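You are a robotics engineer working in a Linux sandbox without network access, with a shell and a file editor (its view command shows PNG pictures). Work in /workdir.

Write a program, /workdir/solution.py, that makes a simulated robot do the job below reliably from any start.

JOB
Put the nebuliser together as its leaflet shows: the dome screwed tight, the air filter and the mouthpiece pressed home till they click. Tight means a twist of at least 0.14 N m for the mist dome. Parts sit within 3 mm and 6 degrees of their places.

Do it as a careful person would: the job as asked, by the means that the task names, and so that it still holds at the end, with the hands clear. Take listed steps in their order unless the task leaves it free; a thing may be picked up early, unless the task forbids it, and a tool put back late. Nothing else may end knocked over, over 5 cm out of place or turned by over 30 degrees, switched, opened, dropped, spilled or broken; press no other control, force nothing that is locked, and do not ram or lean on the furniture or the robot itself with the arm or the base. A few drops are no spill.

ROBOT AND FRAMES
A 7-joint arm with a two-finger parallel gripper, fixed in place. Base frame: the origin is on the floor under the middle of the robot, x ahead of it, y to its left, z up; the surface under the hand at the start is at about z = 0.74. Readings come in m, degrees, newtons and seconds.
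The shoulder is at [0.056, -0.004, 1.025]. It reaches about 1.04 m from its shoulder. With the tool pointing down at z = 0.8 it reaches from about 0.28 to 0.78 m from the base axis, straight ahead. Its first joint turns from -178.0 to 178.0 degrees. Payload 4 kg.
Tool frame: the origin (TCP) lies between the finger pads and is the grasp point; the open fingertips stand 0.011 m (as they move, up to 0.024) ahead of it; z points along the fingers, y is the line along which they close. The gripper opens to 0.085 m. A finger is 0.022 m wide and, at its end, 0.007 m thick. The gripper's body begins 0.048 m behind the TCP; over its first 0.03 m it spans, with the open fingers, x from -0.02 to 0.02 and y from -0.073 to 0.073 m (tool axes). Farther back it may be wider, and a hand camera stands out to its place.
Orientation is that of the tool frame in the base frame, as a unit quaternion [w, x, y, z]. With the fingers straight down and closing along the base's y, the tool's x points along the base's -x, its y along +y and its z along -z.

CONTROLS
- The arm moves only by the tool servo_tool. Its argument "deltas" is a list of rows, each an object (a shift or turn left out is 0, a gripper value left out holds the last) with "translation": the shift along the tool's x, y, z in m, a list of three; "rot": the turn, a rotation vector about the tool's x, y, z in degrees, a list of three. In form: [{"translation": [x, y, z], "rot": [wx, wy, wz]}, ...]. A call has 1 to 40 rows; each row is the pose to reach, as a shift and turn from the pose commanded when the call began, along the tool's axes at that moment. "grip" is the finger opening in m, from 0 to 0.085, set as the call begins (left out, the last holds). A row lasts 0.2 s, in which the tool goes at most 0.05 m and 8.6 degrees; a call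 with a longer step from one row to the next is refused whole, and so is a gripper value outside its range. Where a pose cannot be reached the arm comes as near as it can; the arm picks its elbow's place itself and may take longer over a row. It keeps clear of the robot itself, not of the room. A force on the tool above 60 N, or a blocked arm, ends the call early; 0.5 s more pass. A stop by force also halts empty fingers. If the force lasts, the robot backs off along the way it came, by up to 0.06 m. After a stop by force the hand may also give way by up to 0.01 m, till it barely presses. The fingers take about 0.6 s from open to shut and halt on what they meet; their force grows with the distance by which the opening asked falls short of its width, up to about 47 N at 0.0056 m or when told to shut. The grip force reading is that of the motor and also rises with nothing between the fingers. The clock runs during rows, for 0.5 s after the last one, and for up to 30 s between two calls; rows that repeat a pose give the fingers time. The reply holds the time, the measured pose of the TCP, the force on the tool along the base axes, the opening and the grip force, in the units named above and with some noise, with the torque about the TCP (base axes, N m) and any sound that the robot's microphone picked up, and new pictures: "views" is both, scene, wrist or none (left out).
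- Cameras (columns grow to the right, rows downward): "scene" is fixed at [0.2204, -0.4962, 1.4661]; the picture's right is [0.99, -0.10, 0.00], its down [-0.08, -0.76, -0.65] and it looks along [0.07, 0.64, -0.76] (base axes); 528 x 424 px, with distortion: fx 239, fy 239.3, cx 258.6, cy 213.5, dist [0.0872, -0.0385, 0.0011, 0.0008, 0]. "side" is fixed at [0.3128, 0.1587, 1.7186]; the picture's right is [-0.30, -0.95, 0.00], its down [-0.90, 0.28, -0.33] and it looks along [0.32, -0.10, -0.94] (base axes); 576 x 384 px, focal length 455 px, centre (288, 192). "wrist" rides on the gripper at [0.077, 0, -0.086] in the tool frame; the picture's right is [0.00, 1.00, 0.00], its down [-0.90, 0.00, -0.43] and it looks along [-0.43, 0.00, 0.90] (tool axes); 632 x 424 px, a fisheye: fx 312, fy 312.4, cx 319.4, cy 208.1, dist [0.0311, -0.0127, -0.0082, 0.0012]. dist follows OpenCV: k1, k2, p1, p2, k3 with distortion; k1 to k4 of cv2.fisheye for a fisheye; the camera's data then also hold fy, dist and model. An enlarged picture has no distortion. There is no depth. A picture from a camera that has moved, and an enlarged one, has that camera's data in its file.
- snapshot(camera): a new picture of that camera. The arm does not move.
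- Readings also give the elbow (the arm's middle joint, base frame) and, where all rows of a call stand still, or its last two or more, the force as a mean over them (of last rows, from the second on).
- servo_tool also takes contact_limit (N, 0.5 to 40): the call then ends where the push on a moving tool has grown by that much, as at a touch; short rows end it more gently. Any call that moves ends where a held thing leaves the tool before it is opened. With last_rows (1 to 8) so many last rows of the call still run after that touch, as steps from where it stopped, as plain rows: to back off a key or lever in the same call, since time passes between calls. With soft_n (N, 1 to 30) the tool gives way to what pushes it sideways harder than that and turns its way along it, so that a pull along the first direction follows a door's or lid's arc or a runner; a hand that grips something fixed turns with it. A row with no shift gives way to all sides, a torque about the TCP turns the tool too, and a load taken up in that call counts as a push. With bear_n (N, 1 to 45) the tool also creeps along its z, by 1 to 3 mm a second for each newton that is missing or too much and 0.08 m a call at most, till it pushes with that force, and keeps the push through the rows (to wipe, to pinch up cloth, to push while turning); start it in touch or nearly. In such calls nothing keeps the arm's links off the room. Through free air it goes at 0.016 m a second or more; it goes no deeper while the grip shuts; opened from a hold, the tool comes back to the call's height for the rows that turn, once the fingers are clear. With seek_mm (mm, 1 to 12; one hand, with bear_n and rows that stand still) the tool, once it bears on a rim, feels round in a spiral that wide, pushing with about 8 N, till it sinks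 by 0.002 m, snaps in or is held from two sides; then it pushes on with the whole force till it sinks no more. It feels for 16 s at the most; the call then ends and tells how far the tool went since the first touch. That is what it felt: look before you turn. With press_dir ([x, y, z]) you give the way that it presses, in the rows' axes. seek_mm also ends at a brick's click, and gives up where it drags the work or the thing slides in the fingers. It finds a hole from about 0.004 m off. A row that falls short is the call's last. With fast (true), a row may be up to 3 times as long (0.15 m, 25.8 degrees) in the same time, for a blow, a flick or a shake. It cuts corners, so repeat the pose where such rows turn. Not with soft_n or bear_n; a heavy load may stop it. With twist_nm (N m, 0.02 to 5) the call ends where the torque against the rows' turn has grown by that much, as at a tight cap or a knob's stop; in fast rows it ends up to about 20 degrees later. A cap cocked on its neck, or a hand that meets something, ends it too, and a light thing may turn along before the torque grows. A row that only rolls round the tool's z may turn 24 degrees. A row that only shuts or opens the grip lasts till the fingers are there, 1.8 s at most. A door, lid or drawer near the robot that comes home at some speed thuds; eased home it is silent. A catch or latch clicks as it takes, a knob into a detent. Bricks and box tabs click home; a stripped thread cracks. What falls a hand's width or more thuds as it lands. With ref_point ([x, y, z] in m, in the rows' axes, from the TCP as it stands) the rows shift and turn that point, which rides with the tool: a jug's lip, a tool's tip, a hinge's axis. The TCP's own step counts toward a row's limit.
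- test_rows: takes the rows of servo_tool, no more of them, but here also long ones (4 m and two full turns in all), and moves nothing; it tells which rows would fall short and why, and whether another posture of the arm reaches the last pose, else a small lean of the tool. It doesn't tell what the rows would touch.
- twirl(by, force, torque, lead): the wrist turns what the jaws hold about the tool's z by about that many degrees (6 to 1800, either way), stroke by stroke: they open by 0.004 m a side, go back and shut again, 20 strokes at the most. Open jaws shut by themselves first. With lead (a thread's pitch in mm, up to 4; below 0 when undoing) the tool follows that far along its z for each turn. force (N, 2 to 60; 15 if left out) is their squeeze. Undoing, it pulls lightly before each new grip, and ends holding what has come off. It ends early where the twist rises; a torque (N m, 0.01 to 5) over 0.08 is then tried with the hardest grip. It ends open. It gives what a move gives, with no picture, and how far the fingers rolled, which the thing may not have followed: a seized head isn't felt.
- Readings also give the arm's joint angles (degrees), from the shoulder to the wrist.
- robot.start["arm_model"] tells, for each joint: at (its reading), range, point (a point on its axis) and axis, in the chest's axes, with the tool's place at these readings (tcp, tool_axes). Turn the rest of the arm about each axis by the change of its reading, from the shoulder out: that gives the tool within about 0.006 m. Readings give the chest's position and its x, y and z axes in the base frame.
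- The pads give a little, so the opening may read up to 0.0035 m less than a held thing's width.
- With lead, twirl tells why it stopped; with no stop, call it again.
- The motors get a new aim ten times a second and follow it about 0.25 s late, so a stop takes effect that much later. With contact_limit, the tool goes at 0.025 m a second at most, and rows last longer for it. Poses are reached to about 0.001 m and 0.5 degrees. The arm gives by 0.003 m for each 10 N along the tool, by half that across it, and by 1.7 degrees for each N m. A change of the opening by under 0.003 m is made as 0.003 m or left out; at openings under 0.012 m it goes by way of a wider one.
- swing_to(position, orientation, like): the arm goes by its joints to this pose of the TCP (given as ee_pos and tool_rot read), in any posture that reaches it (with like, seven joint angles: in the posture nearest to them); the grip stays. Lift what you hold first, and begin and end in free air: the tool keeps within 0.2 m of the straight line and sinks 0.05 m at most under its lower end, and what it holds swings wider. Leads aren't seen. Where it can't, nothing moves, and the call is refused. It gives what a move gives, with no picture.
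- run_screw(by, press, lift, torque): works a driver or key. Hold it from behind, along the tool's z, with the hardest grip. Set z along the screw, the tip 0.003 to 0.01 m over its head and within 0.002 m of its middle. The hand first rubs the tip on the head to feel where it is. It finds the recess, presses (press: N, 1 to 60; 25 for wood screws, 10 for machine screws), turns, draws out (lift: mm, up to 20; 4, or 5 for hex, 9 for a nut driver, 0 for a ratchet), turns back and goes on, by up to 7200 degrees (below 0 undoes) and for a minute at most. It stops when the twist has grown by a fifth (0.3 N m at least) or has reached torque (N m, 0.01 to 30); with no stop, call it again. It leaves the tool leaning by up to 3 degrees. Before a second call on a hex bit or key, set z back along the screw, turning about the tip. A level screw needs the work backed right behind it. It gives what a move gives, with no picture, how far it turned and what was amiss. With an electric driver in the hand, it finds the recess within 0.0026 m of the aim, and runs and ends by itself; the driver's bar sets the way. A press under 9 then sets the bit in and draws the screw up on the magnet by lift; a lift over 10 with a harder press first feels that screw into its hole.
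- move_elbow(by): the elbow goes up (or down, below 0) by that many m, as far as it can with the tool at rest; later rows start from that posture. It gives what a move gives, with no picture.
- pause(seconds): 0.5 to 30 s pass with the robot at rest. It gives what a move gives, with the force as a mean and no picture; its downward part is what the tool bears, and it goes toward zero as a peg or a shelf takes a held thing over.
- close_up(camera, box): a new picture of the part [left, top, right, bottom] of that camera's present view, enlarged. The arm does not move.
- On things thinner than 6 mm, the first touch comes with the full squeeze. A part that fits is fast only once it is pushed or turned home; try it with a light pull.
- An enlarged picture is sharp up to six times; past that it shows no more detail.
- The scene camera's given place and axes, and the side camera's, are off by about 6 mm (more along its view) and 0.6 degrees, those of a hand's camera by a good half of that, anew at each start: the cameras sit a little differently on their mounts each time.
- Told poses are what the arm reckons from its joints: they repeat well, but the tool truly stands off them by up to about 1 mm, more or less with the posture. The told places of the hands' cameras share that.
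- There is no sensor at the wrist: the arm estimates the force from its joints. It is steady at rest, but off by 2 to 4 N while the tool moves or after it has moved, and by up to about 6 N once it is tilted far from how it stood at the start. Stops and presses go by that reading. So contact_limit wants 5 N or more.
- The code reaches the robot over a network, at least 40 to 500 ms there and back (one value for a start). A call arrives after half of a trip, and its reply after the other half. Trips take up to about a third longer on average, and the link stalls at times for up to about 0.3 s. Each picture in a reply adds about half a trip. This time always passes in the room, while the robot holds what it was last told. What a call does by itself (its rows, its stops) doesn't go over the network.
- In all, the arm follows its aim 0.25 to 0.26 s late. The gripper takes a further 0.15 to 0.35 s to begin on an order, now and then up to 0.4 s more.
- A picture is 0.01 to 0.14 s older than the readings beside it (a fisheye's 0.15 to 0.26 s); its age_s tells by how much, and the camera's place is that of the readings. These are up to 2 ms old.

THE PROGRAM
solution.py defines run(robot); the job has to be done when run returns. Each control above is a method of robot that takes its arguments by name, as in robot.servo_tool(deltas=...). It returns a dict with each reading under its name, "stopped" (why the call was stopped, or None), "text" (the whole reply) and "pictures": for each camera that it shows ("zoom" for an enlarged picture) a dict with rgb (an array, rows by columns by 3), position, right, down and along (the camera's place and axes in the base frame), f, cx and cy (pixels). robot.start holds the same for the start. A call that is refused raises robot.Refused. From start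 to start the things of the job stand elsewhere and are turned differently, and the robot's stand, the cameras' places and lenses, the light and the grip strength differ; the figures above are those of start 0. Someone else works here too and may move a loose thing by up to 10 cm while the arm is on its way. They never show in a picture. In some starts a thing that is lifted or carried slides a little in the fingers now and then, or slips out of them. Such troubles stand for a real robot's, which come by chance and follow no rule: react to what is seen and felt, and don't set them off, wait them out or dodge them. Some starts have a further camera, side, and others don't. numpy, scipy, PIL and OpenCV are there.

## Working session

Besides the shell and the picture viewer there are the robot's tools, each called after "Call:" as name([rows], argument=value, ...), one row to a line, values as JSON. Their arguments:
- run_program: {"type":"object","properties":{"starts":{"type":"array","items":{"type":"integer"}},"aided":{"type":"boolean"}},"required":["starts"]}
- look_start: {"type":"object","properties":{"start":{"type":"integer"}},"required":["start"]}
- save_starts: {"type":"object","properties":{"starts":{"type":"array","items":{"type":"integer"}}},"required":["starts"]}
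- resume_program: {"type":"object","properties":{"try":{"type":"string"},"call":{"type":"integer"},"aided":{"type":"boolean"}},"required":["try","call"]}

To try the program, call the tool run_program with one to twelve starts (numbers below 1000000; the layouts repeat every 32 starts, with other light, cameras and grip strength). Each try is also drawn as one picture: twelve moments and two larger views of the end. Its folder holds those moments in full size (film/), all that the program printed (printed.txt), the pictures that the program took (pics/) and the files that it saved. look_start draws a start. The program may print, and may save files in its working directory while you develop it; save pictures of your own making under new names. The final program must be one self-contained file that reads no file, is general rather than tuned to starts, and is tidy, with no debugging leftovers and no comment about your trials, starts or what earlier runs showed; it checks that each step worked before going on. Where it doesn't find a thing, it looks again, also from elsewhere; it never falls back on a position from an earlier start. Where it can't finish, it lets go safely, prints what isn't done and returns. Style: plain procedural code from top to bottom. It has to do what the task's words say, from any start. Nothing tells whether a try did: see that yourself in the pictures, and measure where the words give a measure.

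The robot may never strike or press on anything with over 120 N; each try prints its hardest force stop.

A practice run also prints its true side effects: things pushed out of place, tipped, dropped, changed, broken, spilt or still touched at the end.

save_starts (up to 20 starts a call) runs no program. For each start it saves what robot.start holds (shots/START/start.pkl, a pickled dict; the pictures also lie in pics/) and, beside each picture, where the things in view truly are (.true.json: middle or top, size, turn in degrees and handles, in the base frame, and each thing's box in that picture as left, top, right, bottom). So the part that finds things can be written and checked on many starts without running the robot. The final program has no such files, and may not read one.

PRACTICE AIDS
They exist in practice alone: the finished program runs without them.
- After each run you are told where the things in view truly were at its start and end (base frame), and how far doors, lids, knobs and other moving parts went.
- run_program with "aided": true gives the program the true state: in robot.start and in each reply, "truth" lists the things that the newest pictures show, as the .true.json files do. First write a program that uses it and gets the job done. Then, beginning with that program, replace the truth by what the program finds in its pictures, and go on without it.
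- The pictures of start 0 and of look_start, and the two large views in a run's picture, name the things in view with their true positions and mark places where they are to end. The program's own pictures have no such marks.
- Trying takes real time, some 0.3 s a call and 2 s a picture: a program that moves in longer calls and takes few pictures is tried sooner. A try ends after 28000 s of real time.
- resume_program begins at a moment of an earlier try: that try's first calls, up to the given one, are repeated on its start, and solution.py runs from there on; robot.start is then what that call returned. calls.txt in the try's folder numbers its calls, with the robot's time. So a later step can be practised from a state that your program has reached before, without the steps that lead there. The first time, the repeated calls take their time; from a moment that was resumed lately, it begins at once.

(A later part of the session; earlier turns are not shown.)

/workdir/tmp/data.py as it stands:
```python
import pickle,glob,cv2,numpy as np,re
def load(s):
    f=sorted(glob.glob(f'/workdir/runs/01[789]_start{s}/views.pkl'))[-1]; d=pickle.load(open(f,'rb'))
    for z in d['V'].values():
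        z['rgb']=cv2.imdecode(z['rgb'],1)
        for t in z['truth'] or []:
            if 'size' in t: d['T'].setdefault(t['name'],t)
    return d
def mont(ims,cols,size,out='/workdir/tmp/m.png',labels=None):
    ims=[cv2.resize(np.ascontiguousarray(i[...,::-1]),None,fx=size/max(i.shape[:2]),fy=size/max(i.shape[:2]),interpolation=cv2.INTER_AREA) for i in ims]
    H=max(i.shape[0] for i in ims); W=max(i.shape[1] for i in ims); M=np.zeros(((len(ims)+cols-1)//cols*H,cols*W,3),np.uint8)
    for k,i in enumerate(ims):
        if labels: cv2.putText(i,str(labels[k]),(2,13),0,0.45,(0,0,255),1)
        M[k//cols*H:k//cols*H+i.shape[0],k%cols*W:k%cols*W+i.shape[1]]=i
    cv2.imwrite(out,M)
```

View /workdir/tmp/m.png

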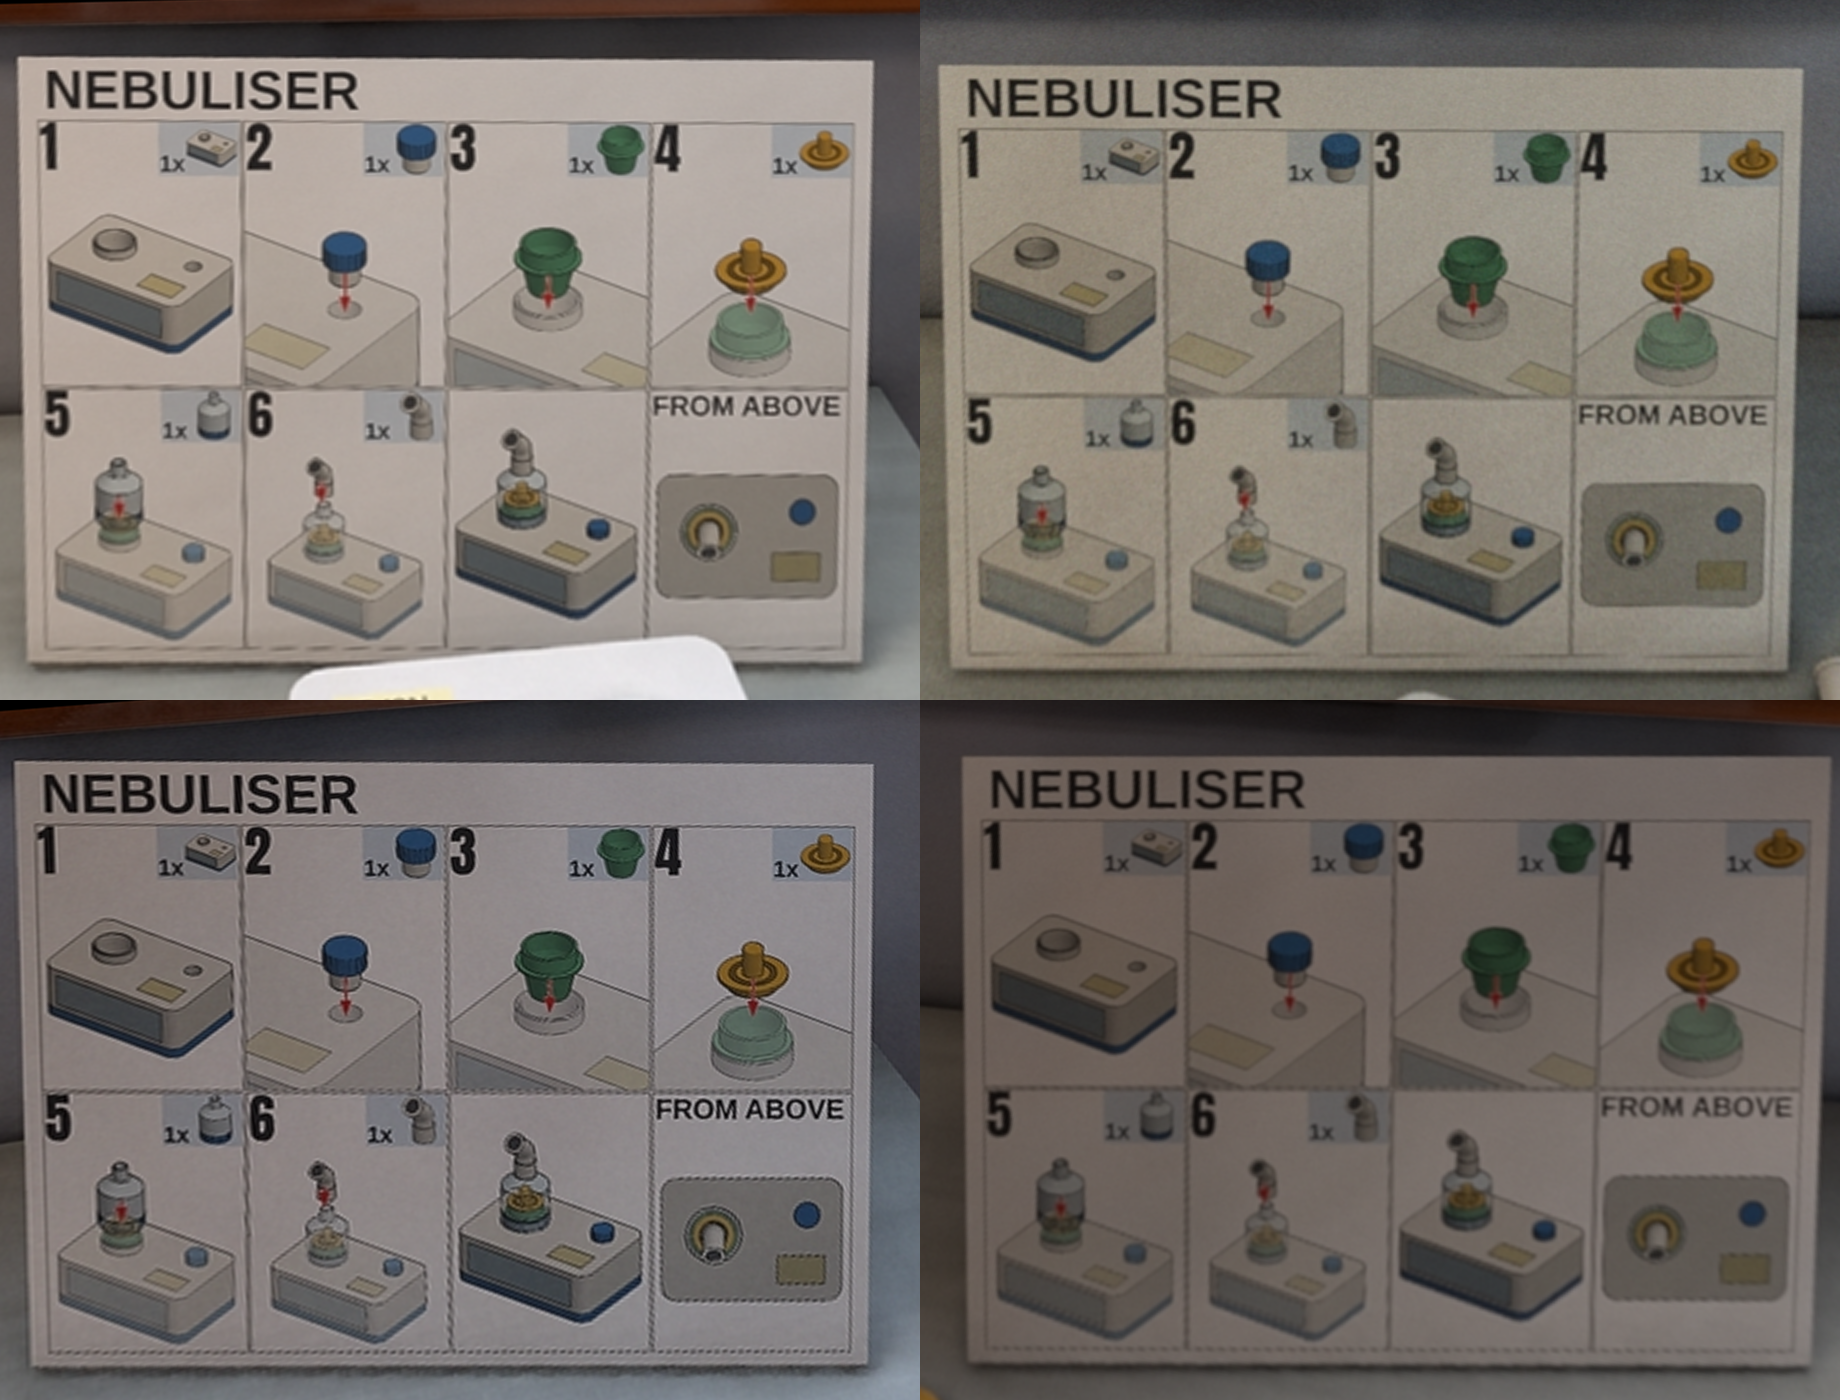

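View /workdir/tmp/m2.png

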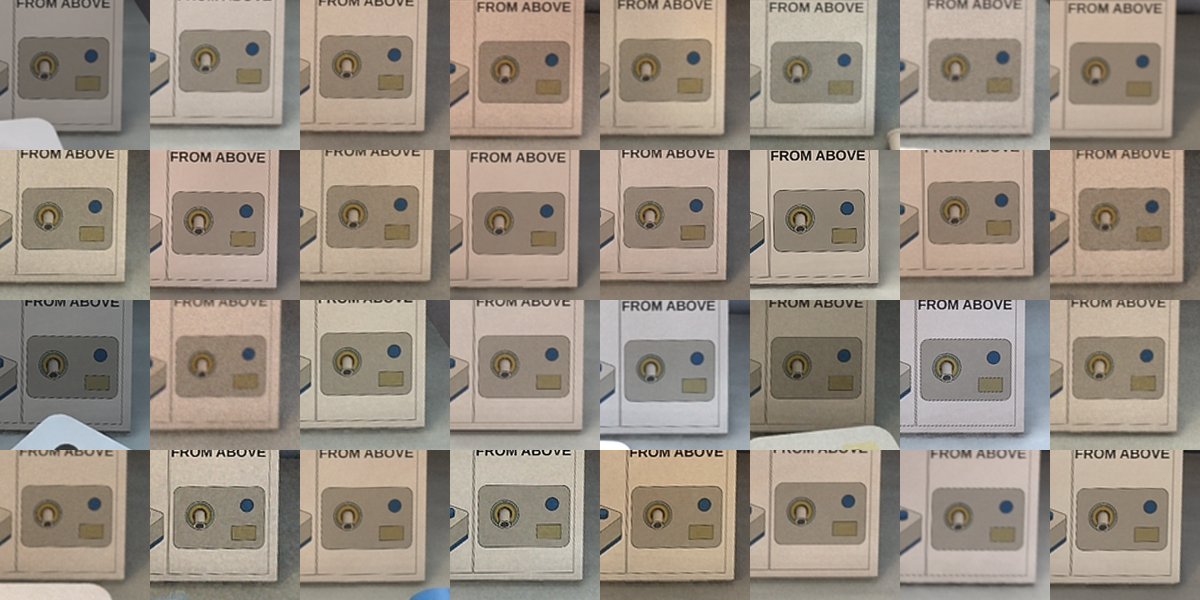

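```bash
mkdir -p /workdir/src; cd /workdir
cat > src/a_shapes.py <<'EOF'
"""Assemble the nebuliser: air filter, medicine cup, mist baffle, mist dome, mouthpiece.

Things are found by fitting their outlines to close-ups of the hand camera. Grasps and
paths are chosen against a height map of all that was found. Poses are 4 x 4 matrices in
the base frame; shapes are written in mm, all else is in m and degrees.
"""
import cv2
import numpy as np
from scipy.spatial.transform import Rotation

MM = 0.001
X, Y, Z = np.eye(3)


# ---------------------------------------------------------------- geometry

def shift(vector):
    pose = np.eye(4)
    pose[:3, 3] = vector
    return pose


def turn(rotation_vector):
    pose = np.eye(4)
    pose[:3, :3] = Rotation.from_rotvec(rotation_vector, degrees=True).as_matrix()
    return pose


def turn_of(pose):
    return Rotation.from_matrix(pose[..., :3, :3]).as_rotvec(degrees=True)


def place(pose, points):
    """The points under a pose, or under each of a stack of poses."""
    if pose.ndim == 2:
        return points @ pose[:3, :3].T + pose[:3, 3]
    return points @ pose[:, :3, :3].transpose(0, 2, 1) + pose[:, None, :3, 3]


def unit(vectors):
    return vectors / (np.linalg.norm(vectors, axis=-1, keepdims=True) + 1e-12)


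def angle(a, b):
    return np.degrees(np.arccos(np.clip((unit(a) * unit(b)).sum(-1), -1, 1)))


def turn_onto(a, b):
    """The smallest turn that takes direction a to direction b."""
    return turn(unit(np.cross(a, b) + 1e-9 * Y) * angle(a, b))


def span(low, high, step):
    return np.linspace(low, high, int(np.ceil(abs(high - low) / step)) + 1)


def grid(*axes):
    return np.stack(np.meshgrid(*axes, indexing="ij"), -1).reshape(-1, len(axes))


inverse = np.linalg.inv


# ---------------------------------------------------------------- shapes

def lathe(profile, colours, rims, frame=np.eye(4)):
    """A turned piece: (radius, height) points, a colour letter for each stretch between
    them, and the points that show as a rim."""
    piece = {"cones": [], "edges": [], "skin": [], "paint": []}
    for (r0, z0), (r1, z1), colour in zip(profile, profile[1:], colours):
        piece["cones"].append((frame, np.array([r0, z0, r1, z1]) * MM))
        count = int(np.hypot(r1 - r0, z1 - z0) / 3) + 1
        for share in (np.arange(count) + 0.5) / count:
            points = place(frame, ring(r0 + (r1 - r0) * share, z0 + (z1 - z0) * share, 3)[1:] * MM)
            piece["skin"] += list(points)
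            piece["paint"] += [colour] * len(points)
    for index in rims:
        points = place(frame, ring(*profile[index], 1.5) * MM)
        piece["edges"] += list(zip(points, points[1:]))
    return piece


def ring(radius, height, step):
    around = span(0, 2 * np.pi, step / max(radius, step))
    return np.c_[radius * np.cos(around), radius * np.sin(around), height + 0 * around]


def lines(corners, step=2):
    """Sharp edges that run from corner to corner."""
    corners = np.array(corners, float)
    edges = []
    for a, b in zip(corners, corners[1:]):
        points = (a + (b - a) * span(0, 1, step / np.linalg.norm(b - a))[:, None]) * MM
        edges += list(zip(points, points[1:]))
    return {"edges": edges}


def rectangle(x0, x1, y0, y1, height):
    return [(x0, y0, height), (x1, y0, height), (x1, y1, height), (x0, y1, height), (x0, y0, height)]


def patch(points, colour):
    return {"skin": list(points * MM), "paint": [colour] * len(points)}


def shape(*pieces, **facts):
    def gather(key):
        return [item for piece in pieces for item in piece.get(key, [])]

    edges = np.array(gather("edges"))
    skin = np.array(gather("skin")).reshape(-1, 3)
    hull = np.r_[skin, edges[:, 0]]
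    return dict(facts, edge=edges.mean(1), tangent=unit(edges[:, 1] - edges[:, 0]), skin=skin, hull=hull,
                paint=np.array(gather("paint")), middle=(hull.min(0) + hull.max(0)) / 2,
                size=np.linalg.norm(np.ptp(hull, axis=0)) / 2,
                frames=np.array([frame for frame, _ in gather("cones")]).reshape(-1, 4, 4),
                cones=np.array([cone for _, cone in gather("cones")]).reshape(-1, 4))


def leaning(polar, heading=0):
    """A direction so many degrees off the z axis."""
    return (turn(Z * heading) @ turn(Y * polar))[:3, 2]


def bend(degrees):
    """The frame on the mouthpiece's centre line so far round its bend."""
    return shift(np.array([0, -13.7, 28.15]) * MM) @ turn(X * degrees) @ shift(Y * 13.7 * MM)


def casing_outline():
    corners = [ring(16, 70, 2.1)[quarter * 12:quarter * 12 + 13] + (79 * x, 49 * y, 0)
               for quarter, (x, y) in enumerate([(1, 1), (-1, 1), (-1, -1), (1, -1)])]
    return np.concatenate(corners + [corners[0][:1]])


def on_board(points):
    """Points of the leaflet's page, which leans back from its foot."""
    return place(turn(X * 60), np.array(points, float)) + (0, 0, 4)


COLLAR = np.array([-40, 5, 0]) * MM
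PORT = np.array([58, 26, 0]) * MM
SIDES = [leaning(96), leaning(96, 180)]

SHAPES = {
    "nebuliser": shape(
        lines(casing_outline()), lines(rectangle(27, 77, -47, -17, 70)),
        lathe([(26, 70), (26, 82), (22.3, 82), (22.3, 60)], "---", [1, 2], shift(COLLAR)),
        lathe([(10.5, 70)], "", [0], shift(PORT)),
        patch(grid(span(-80, 80, 3), span(-64, 64, 3), [70]), "-"),
        patch(grid(span(-94, 94, 3), span(-50, 50, 3), [70]), "-"),
        rests=[Z], round=False),
    "leaflet": shape(
        lines(on_board(rectangle(-210, 210, 0, 297, 0)), 6),
        *[lines(on_board([(x, 5, 0), (x, 265, 0)]), 6) for x in (-101, 0, 101)],
        *[lines(on_board([(-202, y, 0), (202, y, 0)]), 6) for y in (135, 265)],
        patch(on_board(grid(span(-210, 210, 3), span(0, 297, 4), [0])), "-"),
        patch(grid(span(-210, 210, 3), span(150, 200, 3), [262]), "-"),
        rests=[Z], round=False),
    "peg": shape(
        lines(rectangle(-35, 35, -35, 35, 12)),
        lathe([(8.4, 12), (8.4, 23), (7.9, 23.7), (0, 24)], "ooo", [0, 2]),
        patch(grid(span(-34, 34, 3), span(-34, 34, 3), [12]), "o"),
        rests=[Z], round=False),
    "air filter": shape(
        lathe([(0, 0), (9.6, 0), (9.6, 14), (13.6, 14), (13.6, 26.5), (13.1, 27.6), (0, 28)],
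              "--bbbb", [1, 3, 5]),
        rests=[Z, -Z, X], round=True),
    "medicine cup": shape(
        lathe([(0, 0), (14.8, 0), (20.6, 26), (25, 26), (25, 28), (21, 28), (21, 40), (18.3, 40),
               (12.5, 2), (0, 2)], "-ggggggg-", [1, 3, 4, 6, 7]),
        rests=[Z, -Z, leaning(68.6)], round=True),
    "mist baffle": shape(
        lathe([(0, 0), (16, 0), (18.6, 7), (22, 7), (22, 9), (15, 9), (11, 9), (6.4, 9), (6.4, 26.8),
               (5.8, 27.9), (0, 28.3)], "yyyyy-yyyy", [1, 3, 4, 5, 6, 9]),
        rests=[Z, leaning(130)], round=True),
    "mist dome": shape(
        lathe([(26.5, 16), (26.5, 0), (29.3, 0), (29.3, 16), (29, 16), (29, 51.5), (13.5, 65), (9.6, 65),
               (9.6, 81.3), (0, 82)], "bbb------", [1, 2, 3, 5, 8]),
        rests=[Z, X], round=True),
    "mouthpiece": shape(
        lathe([(0, 17), (9.7, 17), (9.7, 0), (12.9, 0), (12.9, 20), (11.5, 20), (11.5, 29.5)],
              "--wwww", [2, 3, 4]),
        *[lathe([(11.5, -2.6), (11.5, 2.6)], "w", [], bend(degrees)) for degrees in (11.75, 23.5, 35.25)],
        lathe([(11.5, -1.4), (11.5, 21), (12.6, 21), (12.6, 24.4), (8.5, 24.4), (8.5, 8), (0, 8)],
              "wwww--", [2, 3, 4], bend(47)),
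        rests=[Z] + SIDES, round=False,
        leans=[leaning(polar, side + roll) for side in (0, 180)
               for polar, roll in ((65, 0), (125, 0), (100, 35), (100, -35), (125, 50), (125, -50))]),
}


def fingertips(opening):
    """How far the fingertips stand ahead of the TCP."""
    return np.sqrt(0.05715 ** 2 - (opening / 2 - 0.006) ** 2) - 0.03367


def finger_boxes(opening):
    """Both fingers as boxes (lower and upper corner) in the tool frame."""
    boxes = np.array([[(-11, 0, -37.5), (11, 8, 0)], [(-13, 6, -30), (13, 15, -18)],
                      [(-14, 6, -40), (14, 23, -30)], [(-20, 1, -58), (20, 31, -40)]]) * MM
    boxes = boxes + (0, opening / 2, fingertips(opening))
    return np.r_[boxes, np.sort(boxes * (1, -1, 1), axis=1)]


def pad_edges(opening):
    """The edges of the finger pads that the hand camera sees."""
    pieces = []
    for side in (1, -1):
        edges = [[(11, 1.53, -36), (11, 1.53, -6)], [(11, 6.57, -36), (11, 6.57, -6)],
                 [(11, 1.8, -37.36), (11, 6.3, -37.36)], [(9.57, 0.5, -1.43), (9.57, 6, -1.43)],
                 [(-11, 0, -36), (-11, 0, -6)], [(-10, 0, -37.36), (10, 0, -37.36)]]
        for edge in edges:
            corners = np.add(edge, (0, opening / 2 / MM, fingertips(opening) / MM))
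            pieces.append(lines(corners * (1, side, 1), 1))
    return shape(*pieces)
EOF
cat > src/b_vision.py <<'EOF'


# ---------------------------------------------------------------- vision

MOUNT = shift((0.077, 0, -0.0857)) @ turn(Y * -25.5) @ turn(Z * 90)
HUES = {"b": (-0.48, 0.39), "g": (-0.45, -0.23), "y": (0.26, -0.85), "o": (0.24, -0.31), "w": (0, 0.01)}

world = {}


def make_view(picture, tool_place, opening):
    """A close-up with its edge slopes and the pose of the tool when it was taken."""
    told = np.c_[picture["right"], picture["down"], picture["along"]]
    tool = shift(tool_place)
    tool[:3, :3] = Rotation.from_matrix(told @ MOUNT[:3, :3].T).as_matrix()
    light = np.log(cv2.GaussianBlur(picture["rgb"].astype(np.float32), (0, 0), 1) + 8)
    return {"light": light, "tool": tool, "opening": opening, "f": picture["f"],
            "centre": np.array([picture["cx"], picture["cy"]]),
            "du": cv2.Sobel(light, -1, 1, 0, scale=1 / 8), "dv": cv2.Sobel(light, -1, 0, 1, scale=1 / 8)}


def camera(view):
    return view["tool"] @ world["mount"]


def project(view, points):
    seen = place(inverse(camera(view)), points)
    return seen[:, :2] / np.maximum(seen[:, 2:], 1e-3) * view["f"] + view["centre"]


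def sample(image, pixels):
    pixels = pixels.astype(np.float32)
    return cv2.remap(image, pixels[..., 0], pixels[..., 1], cv2.INTER_LINEAR)


def hidden(thing, points, eye):
    """Which points of a shape the shape itself hides from the eye (in its own frame)."""
    frames = inverse(thing["frames"])
    x, y, z = place(frames, points).T
    dx, dy, dz = (unit(eye - points) @ frames[:, :3, :3].transpose(0, 2, 1)).T
    r0, z0, r1, z1 = thing["cones"].T
    flare = (r1 - r0) / (z1 - z0 + 1e-6)
    radius, growth = r0 + flare * (z - z0), flare * dz
    a, b, c = dx * dx + dy * dy - growth ** 2, x * dx + y * dy - radius * growth, x * x + y * y - radius ** 2
    root = np.sqrt(np.maximum(b * b - a * c, 0))
    covered = np.zeros(len(points), bool)
    for distance in ((root - b) / a, (-root - b) / a):
        share = (z + distance * dz - z0) / (z1 - z0 + 1e-6)
        covered |= ((root > 0) & (distance > 1.5 * MM) & (share > 0) & (share < 1)).any(1)
    return covered


def in_sight(view, points):
    """Which points are in the picture and not behind a finger."""
    pixels = project(view, points)
    start = place(inverse(view["tool"]), points)[:, None, None]
    eye = world["mount"][:3, 3]
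    passes = np.sort((finger_boxes(view["opening"] + 2 * MM) - start) / (eye - start + 1e-9), axis=2)
    blocked = (np.maximum(passes[:, :, 0].max(2), 0) < passes[:, :, 1].min(2)).any(1)
    return ~blocked & (pixels > 2).all(1) & (pixels < np.array(view["light"].shape[1::-1]) - 3).all(1)


def outline(thing, pose, eye):
    """Points and directions of the rims and silhouettes that show from the eye."""
    eye = place(inverse(pose), eye)
    points, tangents = [thing["edge"]], [thing["tangent"]]
    for frame, (r0, z0, r1, z1) in zip(thing["frames"], thing["cones"]):
        if z1 - z0 < MM:
            continue
        x, y, z = place(inverse(frame), eye)
        grazing = (r0 + (r1 - r0) * (z - z0) / (z1 - z0)) / np.hypot(x, y)
        if abs(grazing) < 1:
            count = int((z1 - z0) / 1.5 / MM) + 1
            for around in np.arctan2(y, x) + np.arccos(grazing) * np.array([1, -1]):
                a, b = place(frame, np.array([r0, r1])[:, None] * (np.cos(around), np.sin(around), 0)
                             + np.outer([z0, z1], Z))
                points.append(a + np.outer((np.arange(count) + 0.5) / count, b - a))
                tangents.append(np.tile(unit(b - a), (count, 1)))
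    points, tangents = np.concatenate(points), np.concatenate(tangents)
    shown = ~hidden(thing, points, eye)
    return place(pose, points[shown]), tangents[shown] @ pose[:3, :3].T


def painted(thing, pose, eye):
    """Some points of known colour that show from the eye, and their colour letters."""
    chosen = np.flatnonzero(thing["paint"] != "-")
    chosen = chosen[::len(chosen) // 100 + 1]
    chosen = chosen[~hidden(thing, thing["skin"][chosen], place(inverse(pose), eye))]
    return place(pose, thing["skin"][chosen]), thing["paint"][chosen]


def likeness(light, colour):
    """From 0 to 1, how near pixels are to a colour, with the table taken as grey."""
    light = light - world["grey"]
    hue = light[..., [0, 2]] - light[..., 1:2]
    wanted = np.array(HUES[colour], np.float32)
    depth = np.clip(hue @ wanted / (wanted @ wanted), 0.75, 2)
    miss = ((hue - depth[..., None] * wanted) ** 2).sum(-1)
    return np.exp(-miss / 0.04) * np.clip((light.max(-1) + 1.3) / 0.5, 0, 1)


def edge_strength(view, pixels, normals):
    """The picture's slope across each normal, where it runs that way, at rows of pixels."""
    du, dv = sample(view["du"], pixels), sample(view["dv"], pixels)
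    nu, nv = normals[:, :1, None], normals[:, 1:, None]
    across = np.linalg.norm(du * nu + dv * nv, axis=2)
    return across, across > 2.5 * np.linalg.norm(du * nv - dv * nu, axis=2)


def nearest_edges(view, points, tangents, reach):
    """For outline points: the direction that moves each across its edge in the picture,
    how far that way the best edge lies, and how clear that edge is."""
    lens = camera(view)
    pixels = project(view, points)
    normals = unit(project(view, points + 0.1 * MM * tangents) - pixels)[:, ::-1] * (1, -1)
    pixel = np.median(place(inverse(lens), points)[:, 2]) / view["f"]
    reach = max(reach / pixel, 1.5)
    steps = np.arange(-int(reach) - 1, int(reach) + 1.1, 0.5)
    slope, aligned = edge_strength(view, pixels[:, None] + normals[:, None] * steps[:, None], normals)
    before, here, after = slope[:, :-2], slope[:, 1:-1], slope[:, 2:]
    clear = (here >= before) & (here > after) & aligned[:, 1:-1] & (here > 0.008)
    clear = clear * here / (here + 0.02)
    best = np.arange(len(points)), (clear * np.exp(-(steps[1:-1] / reach) ** 2)).argmax(1)
    fine = 0.25 * (before - after) / np.minimum(before - 2 * here + after, -1e-9)
    ways = np.c_[normals, -(normals * (pixels - view["centre"])).sum(1) / view["f"]] @ lens[:3, :3].T
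    return ways, (steps[1:-1][best[1]] + np.clip(fine[best], -0.5, 0.5)) * pixel, clear[best]


def slide(view, thing, pose, reach):
    """The pose moved across the line of sight to where its outline lies best."""
    lens = camera(view)
    points, tangents = outline(thing, pose, lens[:3, 3])
    pixels = project(view, points)
    normals = unit(project(view, points + 0.1 * MM * tangents) - pixels)[:, ::-1] * (1, -1)
    pixel = place(inverse(lens), points)[:, 2].mean() / view["f"]
    steps = span(-reach, reach, max(pixel, reach / 25))
    moves = grid(steps, steps)
    slope, aligned = edge_strength(view, pixels[:, None] + moves / pixel, normals)
    votes = (aligned * slope / (slope + 0.02)).mean(0).reshape(len(steps), -1)
    return shift(lens[:3, :2] @ moves[cv2.GaussianBlur(votes, (0, 0), 1).argmax()]) @ pose


def fit(views, thing, pose, slack, reach=3 * MM, floor=None, axes=np.eye(3), prior=None):
    """Fit a shape's pose to views. slack says how far it may shift (mm) and turn (degrees)
    from the prior along the axes; with floor its lowest point stays at that height."""
    prior = pose if prior is None else prior
    stiffness = np.kron(np.eye(2), axes.T) / np.r_[np.multiply(slack[:3], MM), np.radians(slack[3:])][:, None]
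    for reach in np.geomspace(reach, 0.5 * MM, 6):
        pivot = place(pose, thing["middle"])
        rows, gaps, weights = [np.zeros((0, 6))], [[]], [[]]
        for view in views:
            points, tangents = outline(view.get("shape", thing), pose, camera(view)[:3, 3])
            shown = in_sight(view, points) | ("shape" in view)
            if shown.any():
                ways, gap, clear = nearest_edges(view, points[shown], tangents[shown], reach)
                rows.append(np.c_[ways, np.cross(points[shown] - pivot, ways)])
                gaps.append(gap)
                weights.append(clear)
        rows, gaps, weights = map(np.concatenate, (rows, gaps, weights))
        ties = stiffness
        strain = stiffness @ np.r_[place(prior, thing["middle"]) - pivot,
                                   np.radians(turn_of(prior @ inverse(pose)))]
        if floor is not None:
            hull = place(pose, thing["hull"])
            foot = hull[hull[:, 2] < hull[:, 2].min() + 0.5 * MM].mean(0)
            ties = np.r_[ties, [np.r_[Z, np.cross(foot - pivot, Z)] / (0.2 * MM)]]
            strain = np.r_[strain, (floor - hull[:, 2].min()) / (0.2 * MM)]
        step = np.zeros(6)
        for softness in (1, 0.5, 0.3, 0.3):
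            trust = weights / (1 + ((gaps - rows @ step) / (softness * reach)) ** 2) / (0.6 * MM) ** 2
            step = np.linalg.solve((rows.T * trust) @ rows + ties.T @ ties,
                                   (rows.T * trust) @ gaps + ties.T @ strain)
        pose = shift(pivot + step[:3]) @ turn(np.degrees(step[3:])) @ shift(-pivot) @ pose
    return pose


def agreement(view, thing, pose):
    """From 0 to 1, how well a view shows the shape in this pose, in outline and in colour."""
    eye = camera(view)[:3, 3]
    points, tangents = outline(thing, pose, eye)
    shown = in_sight(view, points)
    if shown.sum() < 20:
        return 0.0
    _, _, clear = nearest_edges(view, points[shown], tangents[shown], 0.4 * MM)
    score = np.minimum(clear * 2, 1).sum() / max(shown.sum(), 0.7 * len(points))
    points, colours = painted(thing, pose, eye)
    shown = in_sight(view, points)
    if shown.any():
        light = sample(view["light"], project(view, points[shown])[None])[0]
        alike = np.concatenate([likeness(light[colours[shown] == colour], colour) for colour in set(colours)])
        score *= min(alike.mean() / 0.6, 1)
    return float(score)


def resting(thing, up, heading, spot, floor):
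    """The pose with the shape's direction up pointing upward and its middle over the spot."""
    pose = turn(Z * heading) @ turn_onto(up, Z)
    middle = place(pose, thing["middle"])
    return shift((*(spot[:2] - middle[:2]), floor - place(pose, thing["hull"])[:, 2].min())) @ pose


def settle(views, thing, pose, floor, reach=3 * MM):
    """Fit a thing that rests at this height."""
    standing = abs(pose[2, 2]) > 0.9999
    lean = 1e-4 if standing else 4 if thing["round"] else 15
    return fit(views, thing, pose, (20, 20, 20, lean, lean, 30), reach, floor)


def plan_view(view, centre, count, cell, height):
    """The view as it falls on a level square of count x count cells, and where it does."""
    steps = (np.arange(count) - count // 2) * cell
    points = grid(centre[0] + steps, centre[1] + steps, [height])
    pixels = project(view, points).reshape(count, count, 2)
    blur = 0.4 * np.linalg.norm(pixels[count // 2 + 1, count // 2] - pixels[count // 2, count // 2])
    light = sample(cv2.GaussianBlur(view["light"], (0, 0), max(blur, 0.1)), pixels)
    return light, pixels


def uncovered(view, names):
    """A mask of the pixels that neither the fingers nor these things cover."""
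    mask = np.zeros(view["light"].shape[:2], np.uint8)
    mask[4:-4, 4:-4] = 1
    solids = [place(view["tool"], grid(*box.T)) for box in finger_boxes(view["opening"])]
    for name in names:
        points = place(world["poses"][name], SHAPES[name]["hull"][::7])
        solids.append(np.r_[points, points * (1, 1, 0) + Z * world["table"]])
    for points in solids:
        cv2.fillConvexPoly(mask, cv2.convexHull(project(view, points).clip(-9999, 9999).astype(np.int32)), 0)
    return mask


def search(view, name, centre, radius, floor, covered=(), keep=6):
    """Look for a thing resting within radius of centre. Gives (score, pose), best first."""
    thing = SHAPES[name]
    cell = max(2 * MM, thing["size"] / 40)
    margin = int(1.6 * thing["size"] / cell) + 2
    count = 2 * int(radius / cell) + 1
    height = floor + thing["middle"][2]
    light, pixels = plan_view(view, centre, 2 * (count + 2 * margin) - 1, cell / 2, height)
    free = sample(uncovered(view, covered).astype(np.float32), pixels)
    dx, dy = (cv2.Sobel(light, -1, *order, scale=1 / 8) for order in ((0, 1), (1, 0)))
    maps = {}
    for sector in range(8):
        c, s = np.cos(sector * np.pi / 8), np.sin(sector * np.pi / 8)
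        slope = np.maximum(np.linalg.norm(dy * c - dx * s, axis=2) - 2 * np.linalg.norm(dx * c + dy * s, axis=2), 0)
        maps[sector] = cv2.dilate((free * slope / (slope + 0.03)).astype(np.float32), np.ones((3, 3)))
    clutter = cv2.blur(np.mean(list(maps.values()), 0), (5, 5))
    maps = {sector: strength - clutter for sector, strength in maps.items()}
    maps.update({colour: 0.5 * free * likeness(light, colour) for colour in set(thing["paint"]) - {"-"}})
    maps = {key: cv2.blur(value.astype(np.float32), (3, 3))[::2, ::2].copy() for key, value in maps.items()}

    eye = camera(view)[:3, 3]

    def flatten(points):
        flat = eye[:2] + (points[:, :2] - eye[:2]) * (eye[2] - height) / (eye[2] - points[:, 2:])
        return (flat - centre[:2]) / cell

    peaks = []
    for up in thing["rests"] + thing.get("leans", []):
        step = 360 if thing["round"] and abs(up[2]) > 0.99 else min(15, int(0.7 / thing["size"]))
        for heading in range(0, 360, step):
            pose = resting(thing, up, heading, centre, floor)
            points, tangents = (values[::2] for values in outline(thing, pose, eye))
            along = flatten(points + MM * tangents) - flatten(points)
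            sectors = np.round(np.arctan2(along[:, 1], along[:, 0]) * 8 / np.pi).astype(int) % 8
            votes = np.zeros((count, count), np.float32)
            for points, keys in ((points, sectors), painted(thing, pose, eye)):
                cells = np.round(flatten(points)).astype(int).clip(-margin, margin) + margin
                for (i, j), key in zip(cells, keys):
                    votes += maps[key][i:i + count, j:j + count] / np.float32(len(keys))
            best = np.array(np.unravel_index(votes.argmax(), votes.shape))
            offset = (best - count // 2) * cell
            peaks.append((votes.max(), shift((*offset, 0)) @ pose))
    found = []
    for _, pose in sorted(peaks, key=lambda peak: -peak[0])[:keep]:
        pose = settle([view], thing, slide(view, thing, pose, 3 * cell), floor, 2 * cell)
        found.append((agreement(view, thing, pose), pose))
    return sorted(found, key=lambda item: -item[0])


def calibrate(views):
    """Find where the hand camera truly sits, from close-ups of the finger pads."""
    world["mount"] = MOUNT
    views = [dict(view, tool=np.eye(4), shape=pad_edges(view["opening"])) for view in views]
    pads = views[0]["shape"]
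    error = np.eye(4)
    for view in views[::-1]:
        error = slide(view, view["shape"], error, 4 * MM)
        error = fit([view], pads, error, (3, 3, 3, 0.5, 0.5, 0.5), 1.5 * MM, prior=np.eye(4))
        break
    for reach in (2 * MM, 0.7 * MM):
        error = fit(views, pads, error, (9, 9, 9, 3, 3, 3), reach, prior=np.eye(4))
    world["mount"] = inverse(error) @ MOUNT
EOF
cat > tmp/vlib.py <<'EOF'
import sys,time
from data import *
exec(open('/workdir/src/a_shapes.py').read()+open('/workdir/src/b_vision.py').read())
np.set_printoptions(suppress=True,precision=2,linewidth=220)
NAME={'peg':'drying peg','leaflet':'nebuliser leaflet'}
def mv(z):
    v=make_view(z,z['tp'],z['width']); v['rgb']=z['rgb']; return v
def setup(s,cal=True):
    d=load(s); V={k:mv(z) for k,z in d['V'].items()}
    world.clear(); world.update(mount=MOUNT,table=.74,poses={})
    L=np.concatenate([V[f's{i}']['light'][::8,::8].reshape(-1,3) for i in range(6)]); world['grey']=np.median(L[L[:,1]>np.median(L[:,1])],0)
    if cal: calibrate([V['L'],V['R'],V['H']])
    return V,d['T']
def draw(v,thing,pose,im=None,col=(255,0,0)):
    im=v['rgb'].copy() if im is None else im
    for u in project(v,outline(thing,pose,camera(v)[:3,3])[0]).clip(-999,9999): cv2.circle(im,(int(u[0]*16),int(u[1]*16)),18,col,-1,cv2.LINE_AA,4)
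    return im
EOF
cat > tmp/t1.py <<'EOF'
from vlib import *
ims=[]
for s in range(32):
    V,T=setup(s); e=inverse(MOUNT)@world['mount']
    t=T['nebuliser']; p0=shift((*t['centre'][:2],.74))@turn(Z*t['yaw']); N=SHAPES['nebuliser']
    vs=[v for k,v in V.items() if k[0]=='s' or k.startswith('neb')]; vs=[v for v in vs if in_sight(v,place(p0,N['edge'])).mean()>.7]
    out=[]
    for v in vs:
        p=fit([v],N,slide(v,N,p0,.006),(20,20,20,1e-3,1e-3,20)); out.append(np.r_[(p[:3,3]-p0[:3,3])/MM,agreement(v,N,p)])
    sc=[]
    for k in 'LRH':
        v=dict(V[k]); P=pad_edges(v['opening']); pts=place(v['tool'],P['edge']); sc.append((nearest_edges(v,pts,P['tangent']@v['tool'][:3,:3].T,.15*MM)[2]>0).mean())
        if s in(3,7,11,22): ims.append(draw(v,P,v['tool']))
    print(s,e[:3,3]/MM,turn_of(e),np.array(sc),len(out),np.mean(out,0),np.std(out,0))
mont(ims,6,316)
EOF
cd tmp; time python3 t1.py
```

```text
0 [ 2.81  1.38 -2.82] [ 0.4   0.43 -0.23] [0.44 0.43 0.77] 2 [ 2.63 -0.6  -1.88  0.89] [0.01 0.01 0.01 0.02]
1 [-4.81  1.05 -1.69] [-0.9   0.33 -0.16] [0.5  0.5  0.83] 4 [-2.37 -0.97 -1.71  0.85] [0.56 0.66 1.63 0.01]
2 [-0.02  2.46 -0.38] [-0.26  0.39 -0.26] [0.16 0.21 0.46] 3 [-2.93  6.34  4.53  0.87] [0.34 0.13 0.59 0.02]
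3 [ 0.28 -3.55 -2.32] [-0.59 -0.25 -0.03] [0.37 0.37 0.78] 4 [-2.75  0.51 -4.49  0.68] [1.25 1.01 3.21 0.1 ]
4 [ 0.   -0.92  1.12] [-0.13  0.35  0.21] [0.48 0.49 0.99] 3 [-1.96  0.59 -0.88  0.84] [0.15 0.04 0.92 0.05]
5 [ 1.73 -5.73  1.01] [-0.43  0.46 -0.11] [0.35 0.36 0.81] 3 [ 0.4  -1.12 -3.05  0.8 ] [2.08 0.4  4.13 0.09]
6 [-1.17 -0.7   0.61] [ 0.25 -0.06 -0.07] [0.49 0.5  0.96] 3 [ 0.86  0.44 -0.87  0.86] [0.13 0.04 0.05 0.05]
7 [ 0.47 -7.61  2.05] [-0.9   0.36 -0.14] [0.33 0.36 0.65] 3 [-4.96  0.71 -5.77  0.75] [1.97 0.45 4.58 0.15]
8 [ 0.43  0.63 -2.08] [-0.43  0.24 -0.32] [0.5  0.49 0.98] 3 [-2.51  1.19 -3.45  0.87] [0.19 1.22 0.26 0.02]
9 [ 1.44 -1.75  0.98] [ 0.03  0.17 -0.39] [0.5  0.5  0.98] 4 [-1.39  0.99 -1.04  0.9 ] [0.45 0.12 1.12 0.03]
10 [-0.07  0.03 -0.89] [-0.14 -0.22  0.16] [0.49 0.48 0.99] 3 [-0.34  1.17  0.27  0.89] [0.1  0.1  0.54 0.  ]
11 [ 2.34 -2.63  1.34] [ 0.18  0.05 -0.14] [0.5  0.5  0.99] 3 [-0.79  0.78 -0.2   0.81] [0.05 0.18 0.14 0.03]
12 [-0.34 -2.55  2.47] [ 0.28  0.2  -0.  ] [0.27 0.27 0.68] 3 [ 5.13 -1.75 -7.72  0.72] [0.53 0.91 2.6  0.14]
13 [-0.7 -5.6  2.6] [-0.52  0.17  0.34] [0.34 0.33 0.7 ] 3 [-0.95 -0.28 -7.06  0.84] [0.29 0.16 1.14 0.04]
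14 [ 0.04  0.06 -0.11] [-0.2  -0.28  0.09] [0.5  0.49 0.98] 4 [ 0.11 -0.41  0.65  0.91] [0.09 0.38 0.27 0.01]
15 [-1.21 -2.26  0.28] [ 0.18 -0.33  0.18] [0.38 0.36 0.79] 2 [ 1.48  1.07 -4.18  0.89] [0.01 0.   0.05 0.03]
16 [-0.6   0.54 -0.99] [-0.37 -0.   -0.46] [0.5  0.5  0.98] 3 [-1.58  0.17 -1.83  0.89] [0.59 0.2  1.06 0.06]
17 [-0.43 -0.76 -1.22] [-0.78 -0.12 -0.03] [0.34 0.33 0.79] 4 [-3.01  0.04 -8.29  0.81] [0.2  0.31 0.1  0.06]
18 [-0.05  0.67  2.7 ] [-0.43  0.25  0.24] [0.49 0.5  0.98] 3 [-3.43 -0.12 -0.96  0.88] [0.5  0.12 0.94 0.04]
19 [-1.59 -2.49  2.36] [-0.96 -0.52  0.1 ] [0.35 0.32 0.74] 3 [-2.52  1.96 -7.38  0.78] [0.2  0.29 1.48 0.05]
20 [ 0.76 -6.43  3.43] [-0.46  0.    0.01] [0.24 0.23 0.65] 3 [-2.41 -1.94 -3.13  0.53] [0.78 1.95 1.   0.05]
21 [ 2.42 -3.28  1.36] [-0.49  0.39 -0.  ] [0.36 0.36 0.77] 3 [-1.44 -2.17 -3.92  0.71] [0.94 1.98 2.69 0.12]
22 [-0.09 -0.76 -0.33] [-0.15  0.31 -0.15] [0.35 0.33 0.78] 3 [-0.12  2.57 -6.81  0.86] [0.32 0.04 0.88 0.02]
23 [ 0.69 -0.73 -0.14] [-0.15  0.1   0.17] [0.49 0.49 0.98] 3 [-0.   -0.23 -0.76  0.83] [0.2  0.05 0.62 0.01]
24 [ 1.72 -0.18 -0.42] [-0.65  0.23 -0.07] [0.37 0.36 0.77] 3 [-1.58 -0.66 -5.78  0.86] [0.22 0.34 0.74 0.03]
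25 [ 0.54 -0.41 -0.58] [-0.31  0.2   0.11] [0.5  0.49 0.97] 3 [-1.5  -0.18 -1.41  0.93] [0.37 0.12 0.7  0.01]
26 [ 1.23  0.72 -1.07] [0.07 0.09 0.27] [0.5  0.5  0.98] 3 [-0.86  0.37 -0.38  0.85] [0.28 0.05 0.59 0.03]
27 [ 0.59  2.18 -1.74] [ 0.16 -0.45  0.2 ] [0.5  0.5  0.98] 3 [ 0.85 -0.35 -0.32  0.89] [0.34 0.04 0.07 0.02]
28 [-3.59  3.36 -1.28] [ 1.05 -0.05 -0.39] [0.14 0.22 0.47] 3 [ 2.88 -0.61 -1.93  0.89] [0.16 0.95 1.81 0.02]
29 [-0.83  1.18  1.52] [-0.32 -0.01  0.4 ] [0.35 0.37 0.81] 3 [ 0.2   0.35 -4.76  0.91] [0.19 0.11 0.73 0.02]
30 [-3.01  0.7   0.1 ] [-0.06 -0.1  -0.02] [0.49 0.49 0.98] 3 [-0.33  0.13 -0.91  0.87] [0.32 0.48 0.39 0.03]
31 [-1.39 -0.69  0.91] [-0.11  0.16  0.06] [0.5  0.49 0.98] 3 [-1.64 -0.03 -0.99  0.9 ] [0.03 0.49 0.05 0.01]
real	0m23.547s
user	0m23.098s
sys	0m1.414s
```

View /workdir/tmp/m.png

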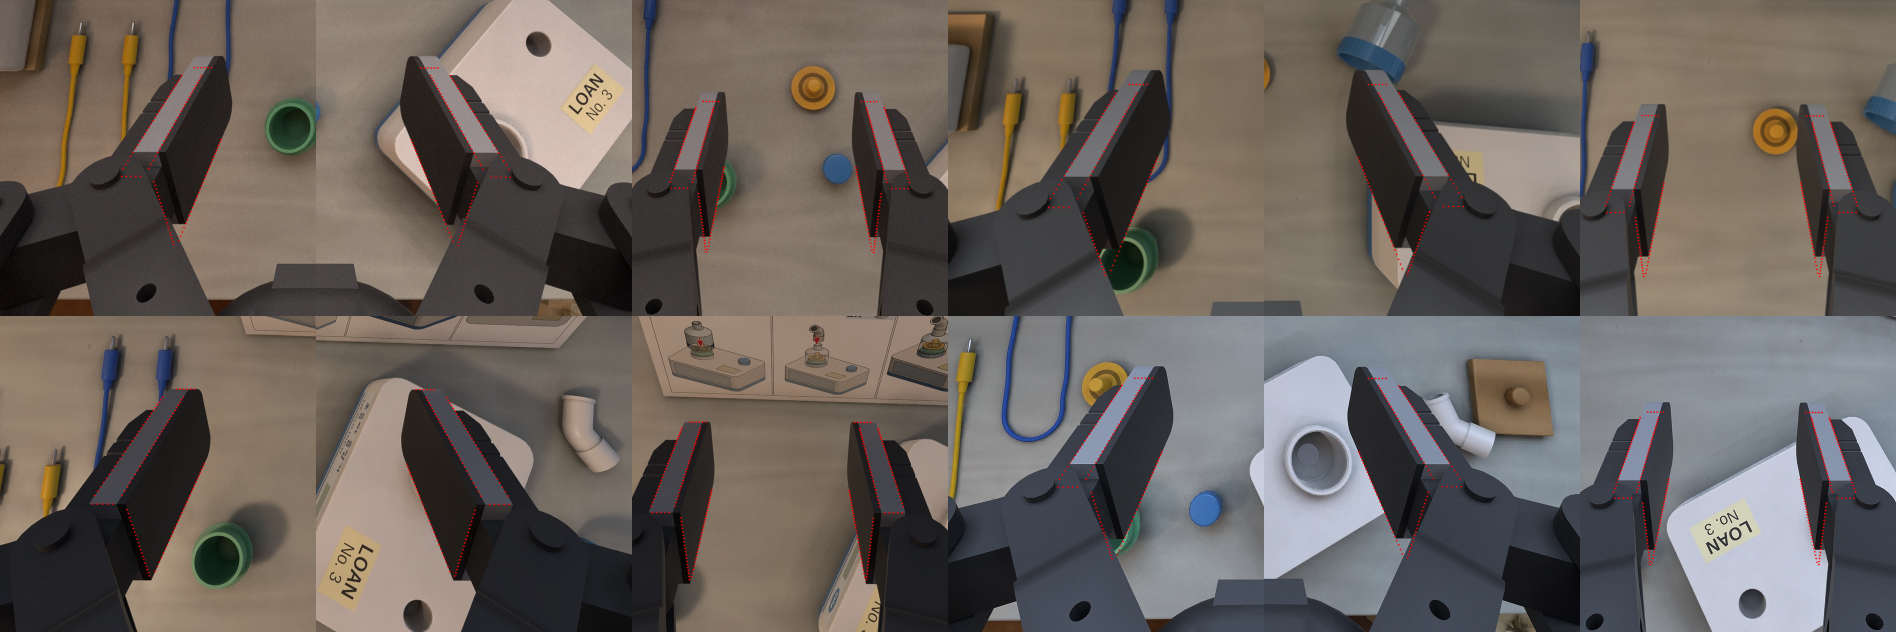

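```bash
cd /workdir; python3 - <<'EOF'
s=open('src/b_vision.py').read()
a=s.index('def slide('); b=s.index('def fit(')
s=s[:a]+'''def votes_for(view, thing, pose, moves):
    """How well the outline lies on the picture's edges after each of these shifts."""
    points, tangents = outline(thing, pose, camera(view)[:3, 3])
    normals = unit(project(view, points + 0.1 * MM * tangents) - project(view, points))[:, ::-1] * (1, -1)
    pixels = project(view, (points[:, None] + moves).reshape(-1, 3)).reshape(len(points), -1, 2)
    slope, aligned = edge_strength(view, pixels, normals)
    return (aligned * slope / (slope + 0.02)).mean(0)


def slide(view, thing, pose, reach):
    """The pose moved level to where its outline lies best."""
    steps = np.linspace(-reach, reach, 31)
    moves = grid(steps, steps, [0])
    votes = votes_for(view, thing, pose, moves).reshape(31, 31)
    return shift(moves[cv2.GaussianBlur(votes, (0, 0), 1).argmax()]) @ pose


'''+s[b:]
a=s.index('def calibrate(')
s=s[:a]+'''def calibrate(views):
    """Find where the hand camera truly sits, from close-ups of the finger pads."""
    world["mount"] = MOUNT
    views = [dict(view, tool=np.eye(4), shape=pad_edges(view["opening"])) for view in views]
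    moves = grid(*[span(-7 * MM, 7 * MM, 0.5 * MM)] * 3)
    votes = sum(votes_for(view, view["shape"], np.eye(4), moves) for view in views)
    error = fit(views, views[0]["shape"], shift(moves[votes.argmax()]), (9, 9, 9, SL, SL, SL), MM)
    world["mount"] = inverse(error) @ MOUNT
SL=0.3
'''
open('src/b_vision.py','w').write(s)
EOF
cat > tmp/t1.py <<'EOF'
from vlib import *
import vlib
R={}
for s in range(32):
  V,T=setup(s,False)
  for SL in (.05,.3,1):
    vlib.SL=SL; calibrate([V['L'],V['R'],V['H']])
    e=inverse(MOUNT)@world['mount']
    t=T['nebuliser']; p0=shift((*t['centre'][:2],.74))@turn(Z*t['yaw']); N=SHAPES['nebuliser']
    vs=[v for k,v in V.items() if k[0]=='s' or k.startswith('neb')]; vs=[v for v in vs if in_sight(v,place(p0,N['edge'])).mean()>.7]
    out=[]
    for v in vs:
        p=fit([v],N,slide(v,N,p0,.006),(20,20,20,1e-3,1e-3,20)); out.append(np.r_[(p[:3,3]-p0[:3,3])/MM,agreement(v,N,p)])
    sc=[]
    for k in 'LRH':
        v=dict(V[k]); P=pad_edges(v['opening']); pts=place(v['tool'],P['edge']); sc.append((nearest_edges(v,pts,P['tangent']@v['tool'][:3,:3].T,.15*MM)[2]>0).mean())
    R.setdefault(SL,[]).append(np.r_[np.median(out,0),sc,e[:3,3]/MM,turn_of(e)])
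for SL in R: print(SL,'\n',np.mean(R[SL],0),'\n',np.std(R[SL],0),'\n',np.min(R[SL],0),'\n',np.max(R[SL],0))
EOF
cd tmp; time python3 t1.py
```

```text
0.05 
 [-0.34  0.52 -0.72  0.87  0.48  0.48  0.94  0.2   0.41 -2.42 -0.    0.    0.  ] 
 [0.8  1.14 0.89 0.03 0.02 0.03 0.09 2.22 1.74 3.12 0.   0.01 0.02] 
 [-1.61 -1.95 -3.21  0.81  0.41  0.36  0.55 -4.98 -3.31 -9.05 -0.01 -0.01 -0.04] 
 [1.33 3.38 1.15 0.92 0.5  0.5  0.99 5.98 4.07 4.12 0.   0.01 0.04]
0.3 
 [-0.66  0.33 -0.91  0.87  0.49  0.49  0.96  0.13  0.27 -2.38 -0.07  0.04  0.01] 
 [0.79 0.85 0.88 0.03 0.01 0.01 0.06 2.12 1.69 3.13 0.11 0.12 0.17] 
 [-2.61 -1.35 -3.01  0.81  0.44  0.43  0.74 -5.04 -3.51 -9.   -0.39 -0.27 -0.4 ] 
 [1.06 2.98 0.89 0.92 0.5  0.5  0.99 5.73 3.89 4.22 0.09 0.22 0.34]
1 
 [-0.95  0.22 -1.06  0.87  0.49  0.49  0.97  0.08  0.16 -2.35 -0.14  0.06  0.  ] 
 [1.06 0.8  1.01 0.03 0.01 0.01 0.05 2.07 1.65 3.13 0.21 0.21 0.19] 
 [-3.57 -1.09 -3.49  0.81  0.45  0.44  0.76 -5.08 -3.7  -8.95 -0.82 -0.42 -0.46] 
 [1.36 2.66 0.84 0.92 0.5  0.5  1.   5.59 3.75 4.29 0.22 0.35 0.38]
real	6m8.186s
user	6m32.745s
sys	1m20.286s
```

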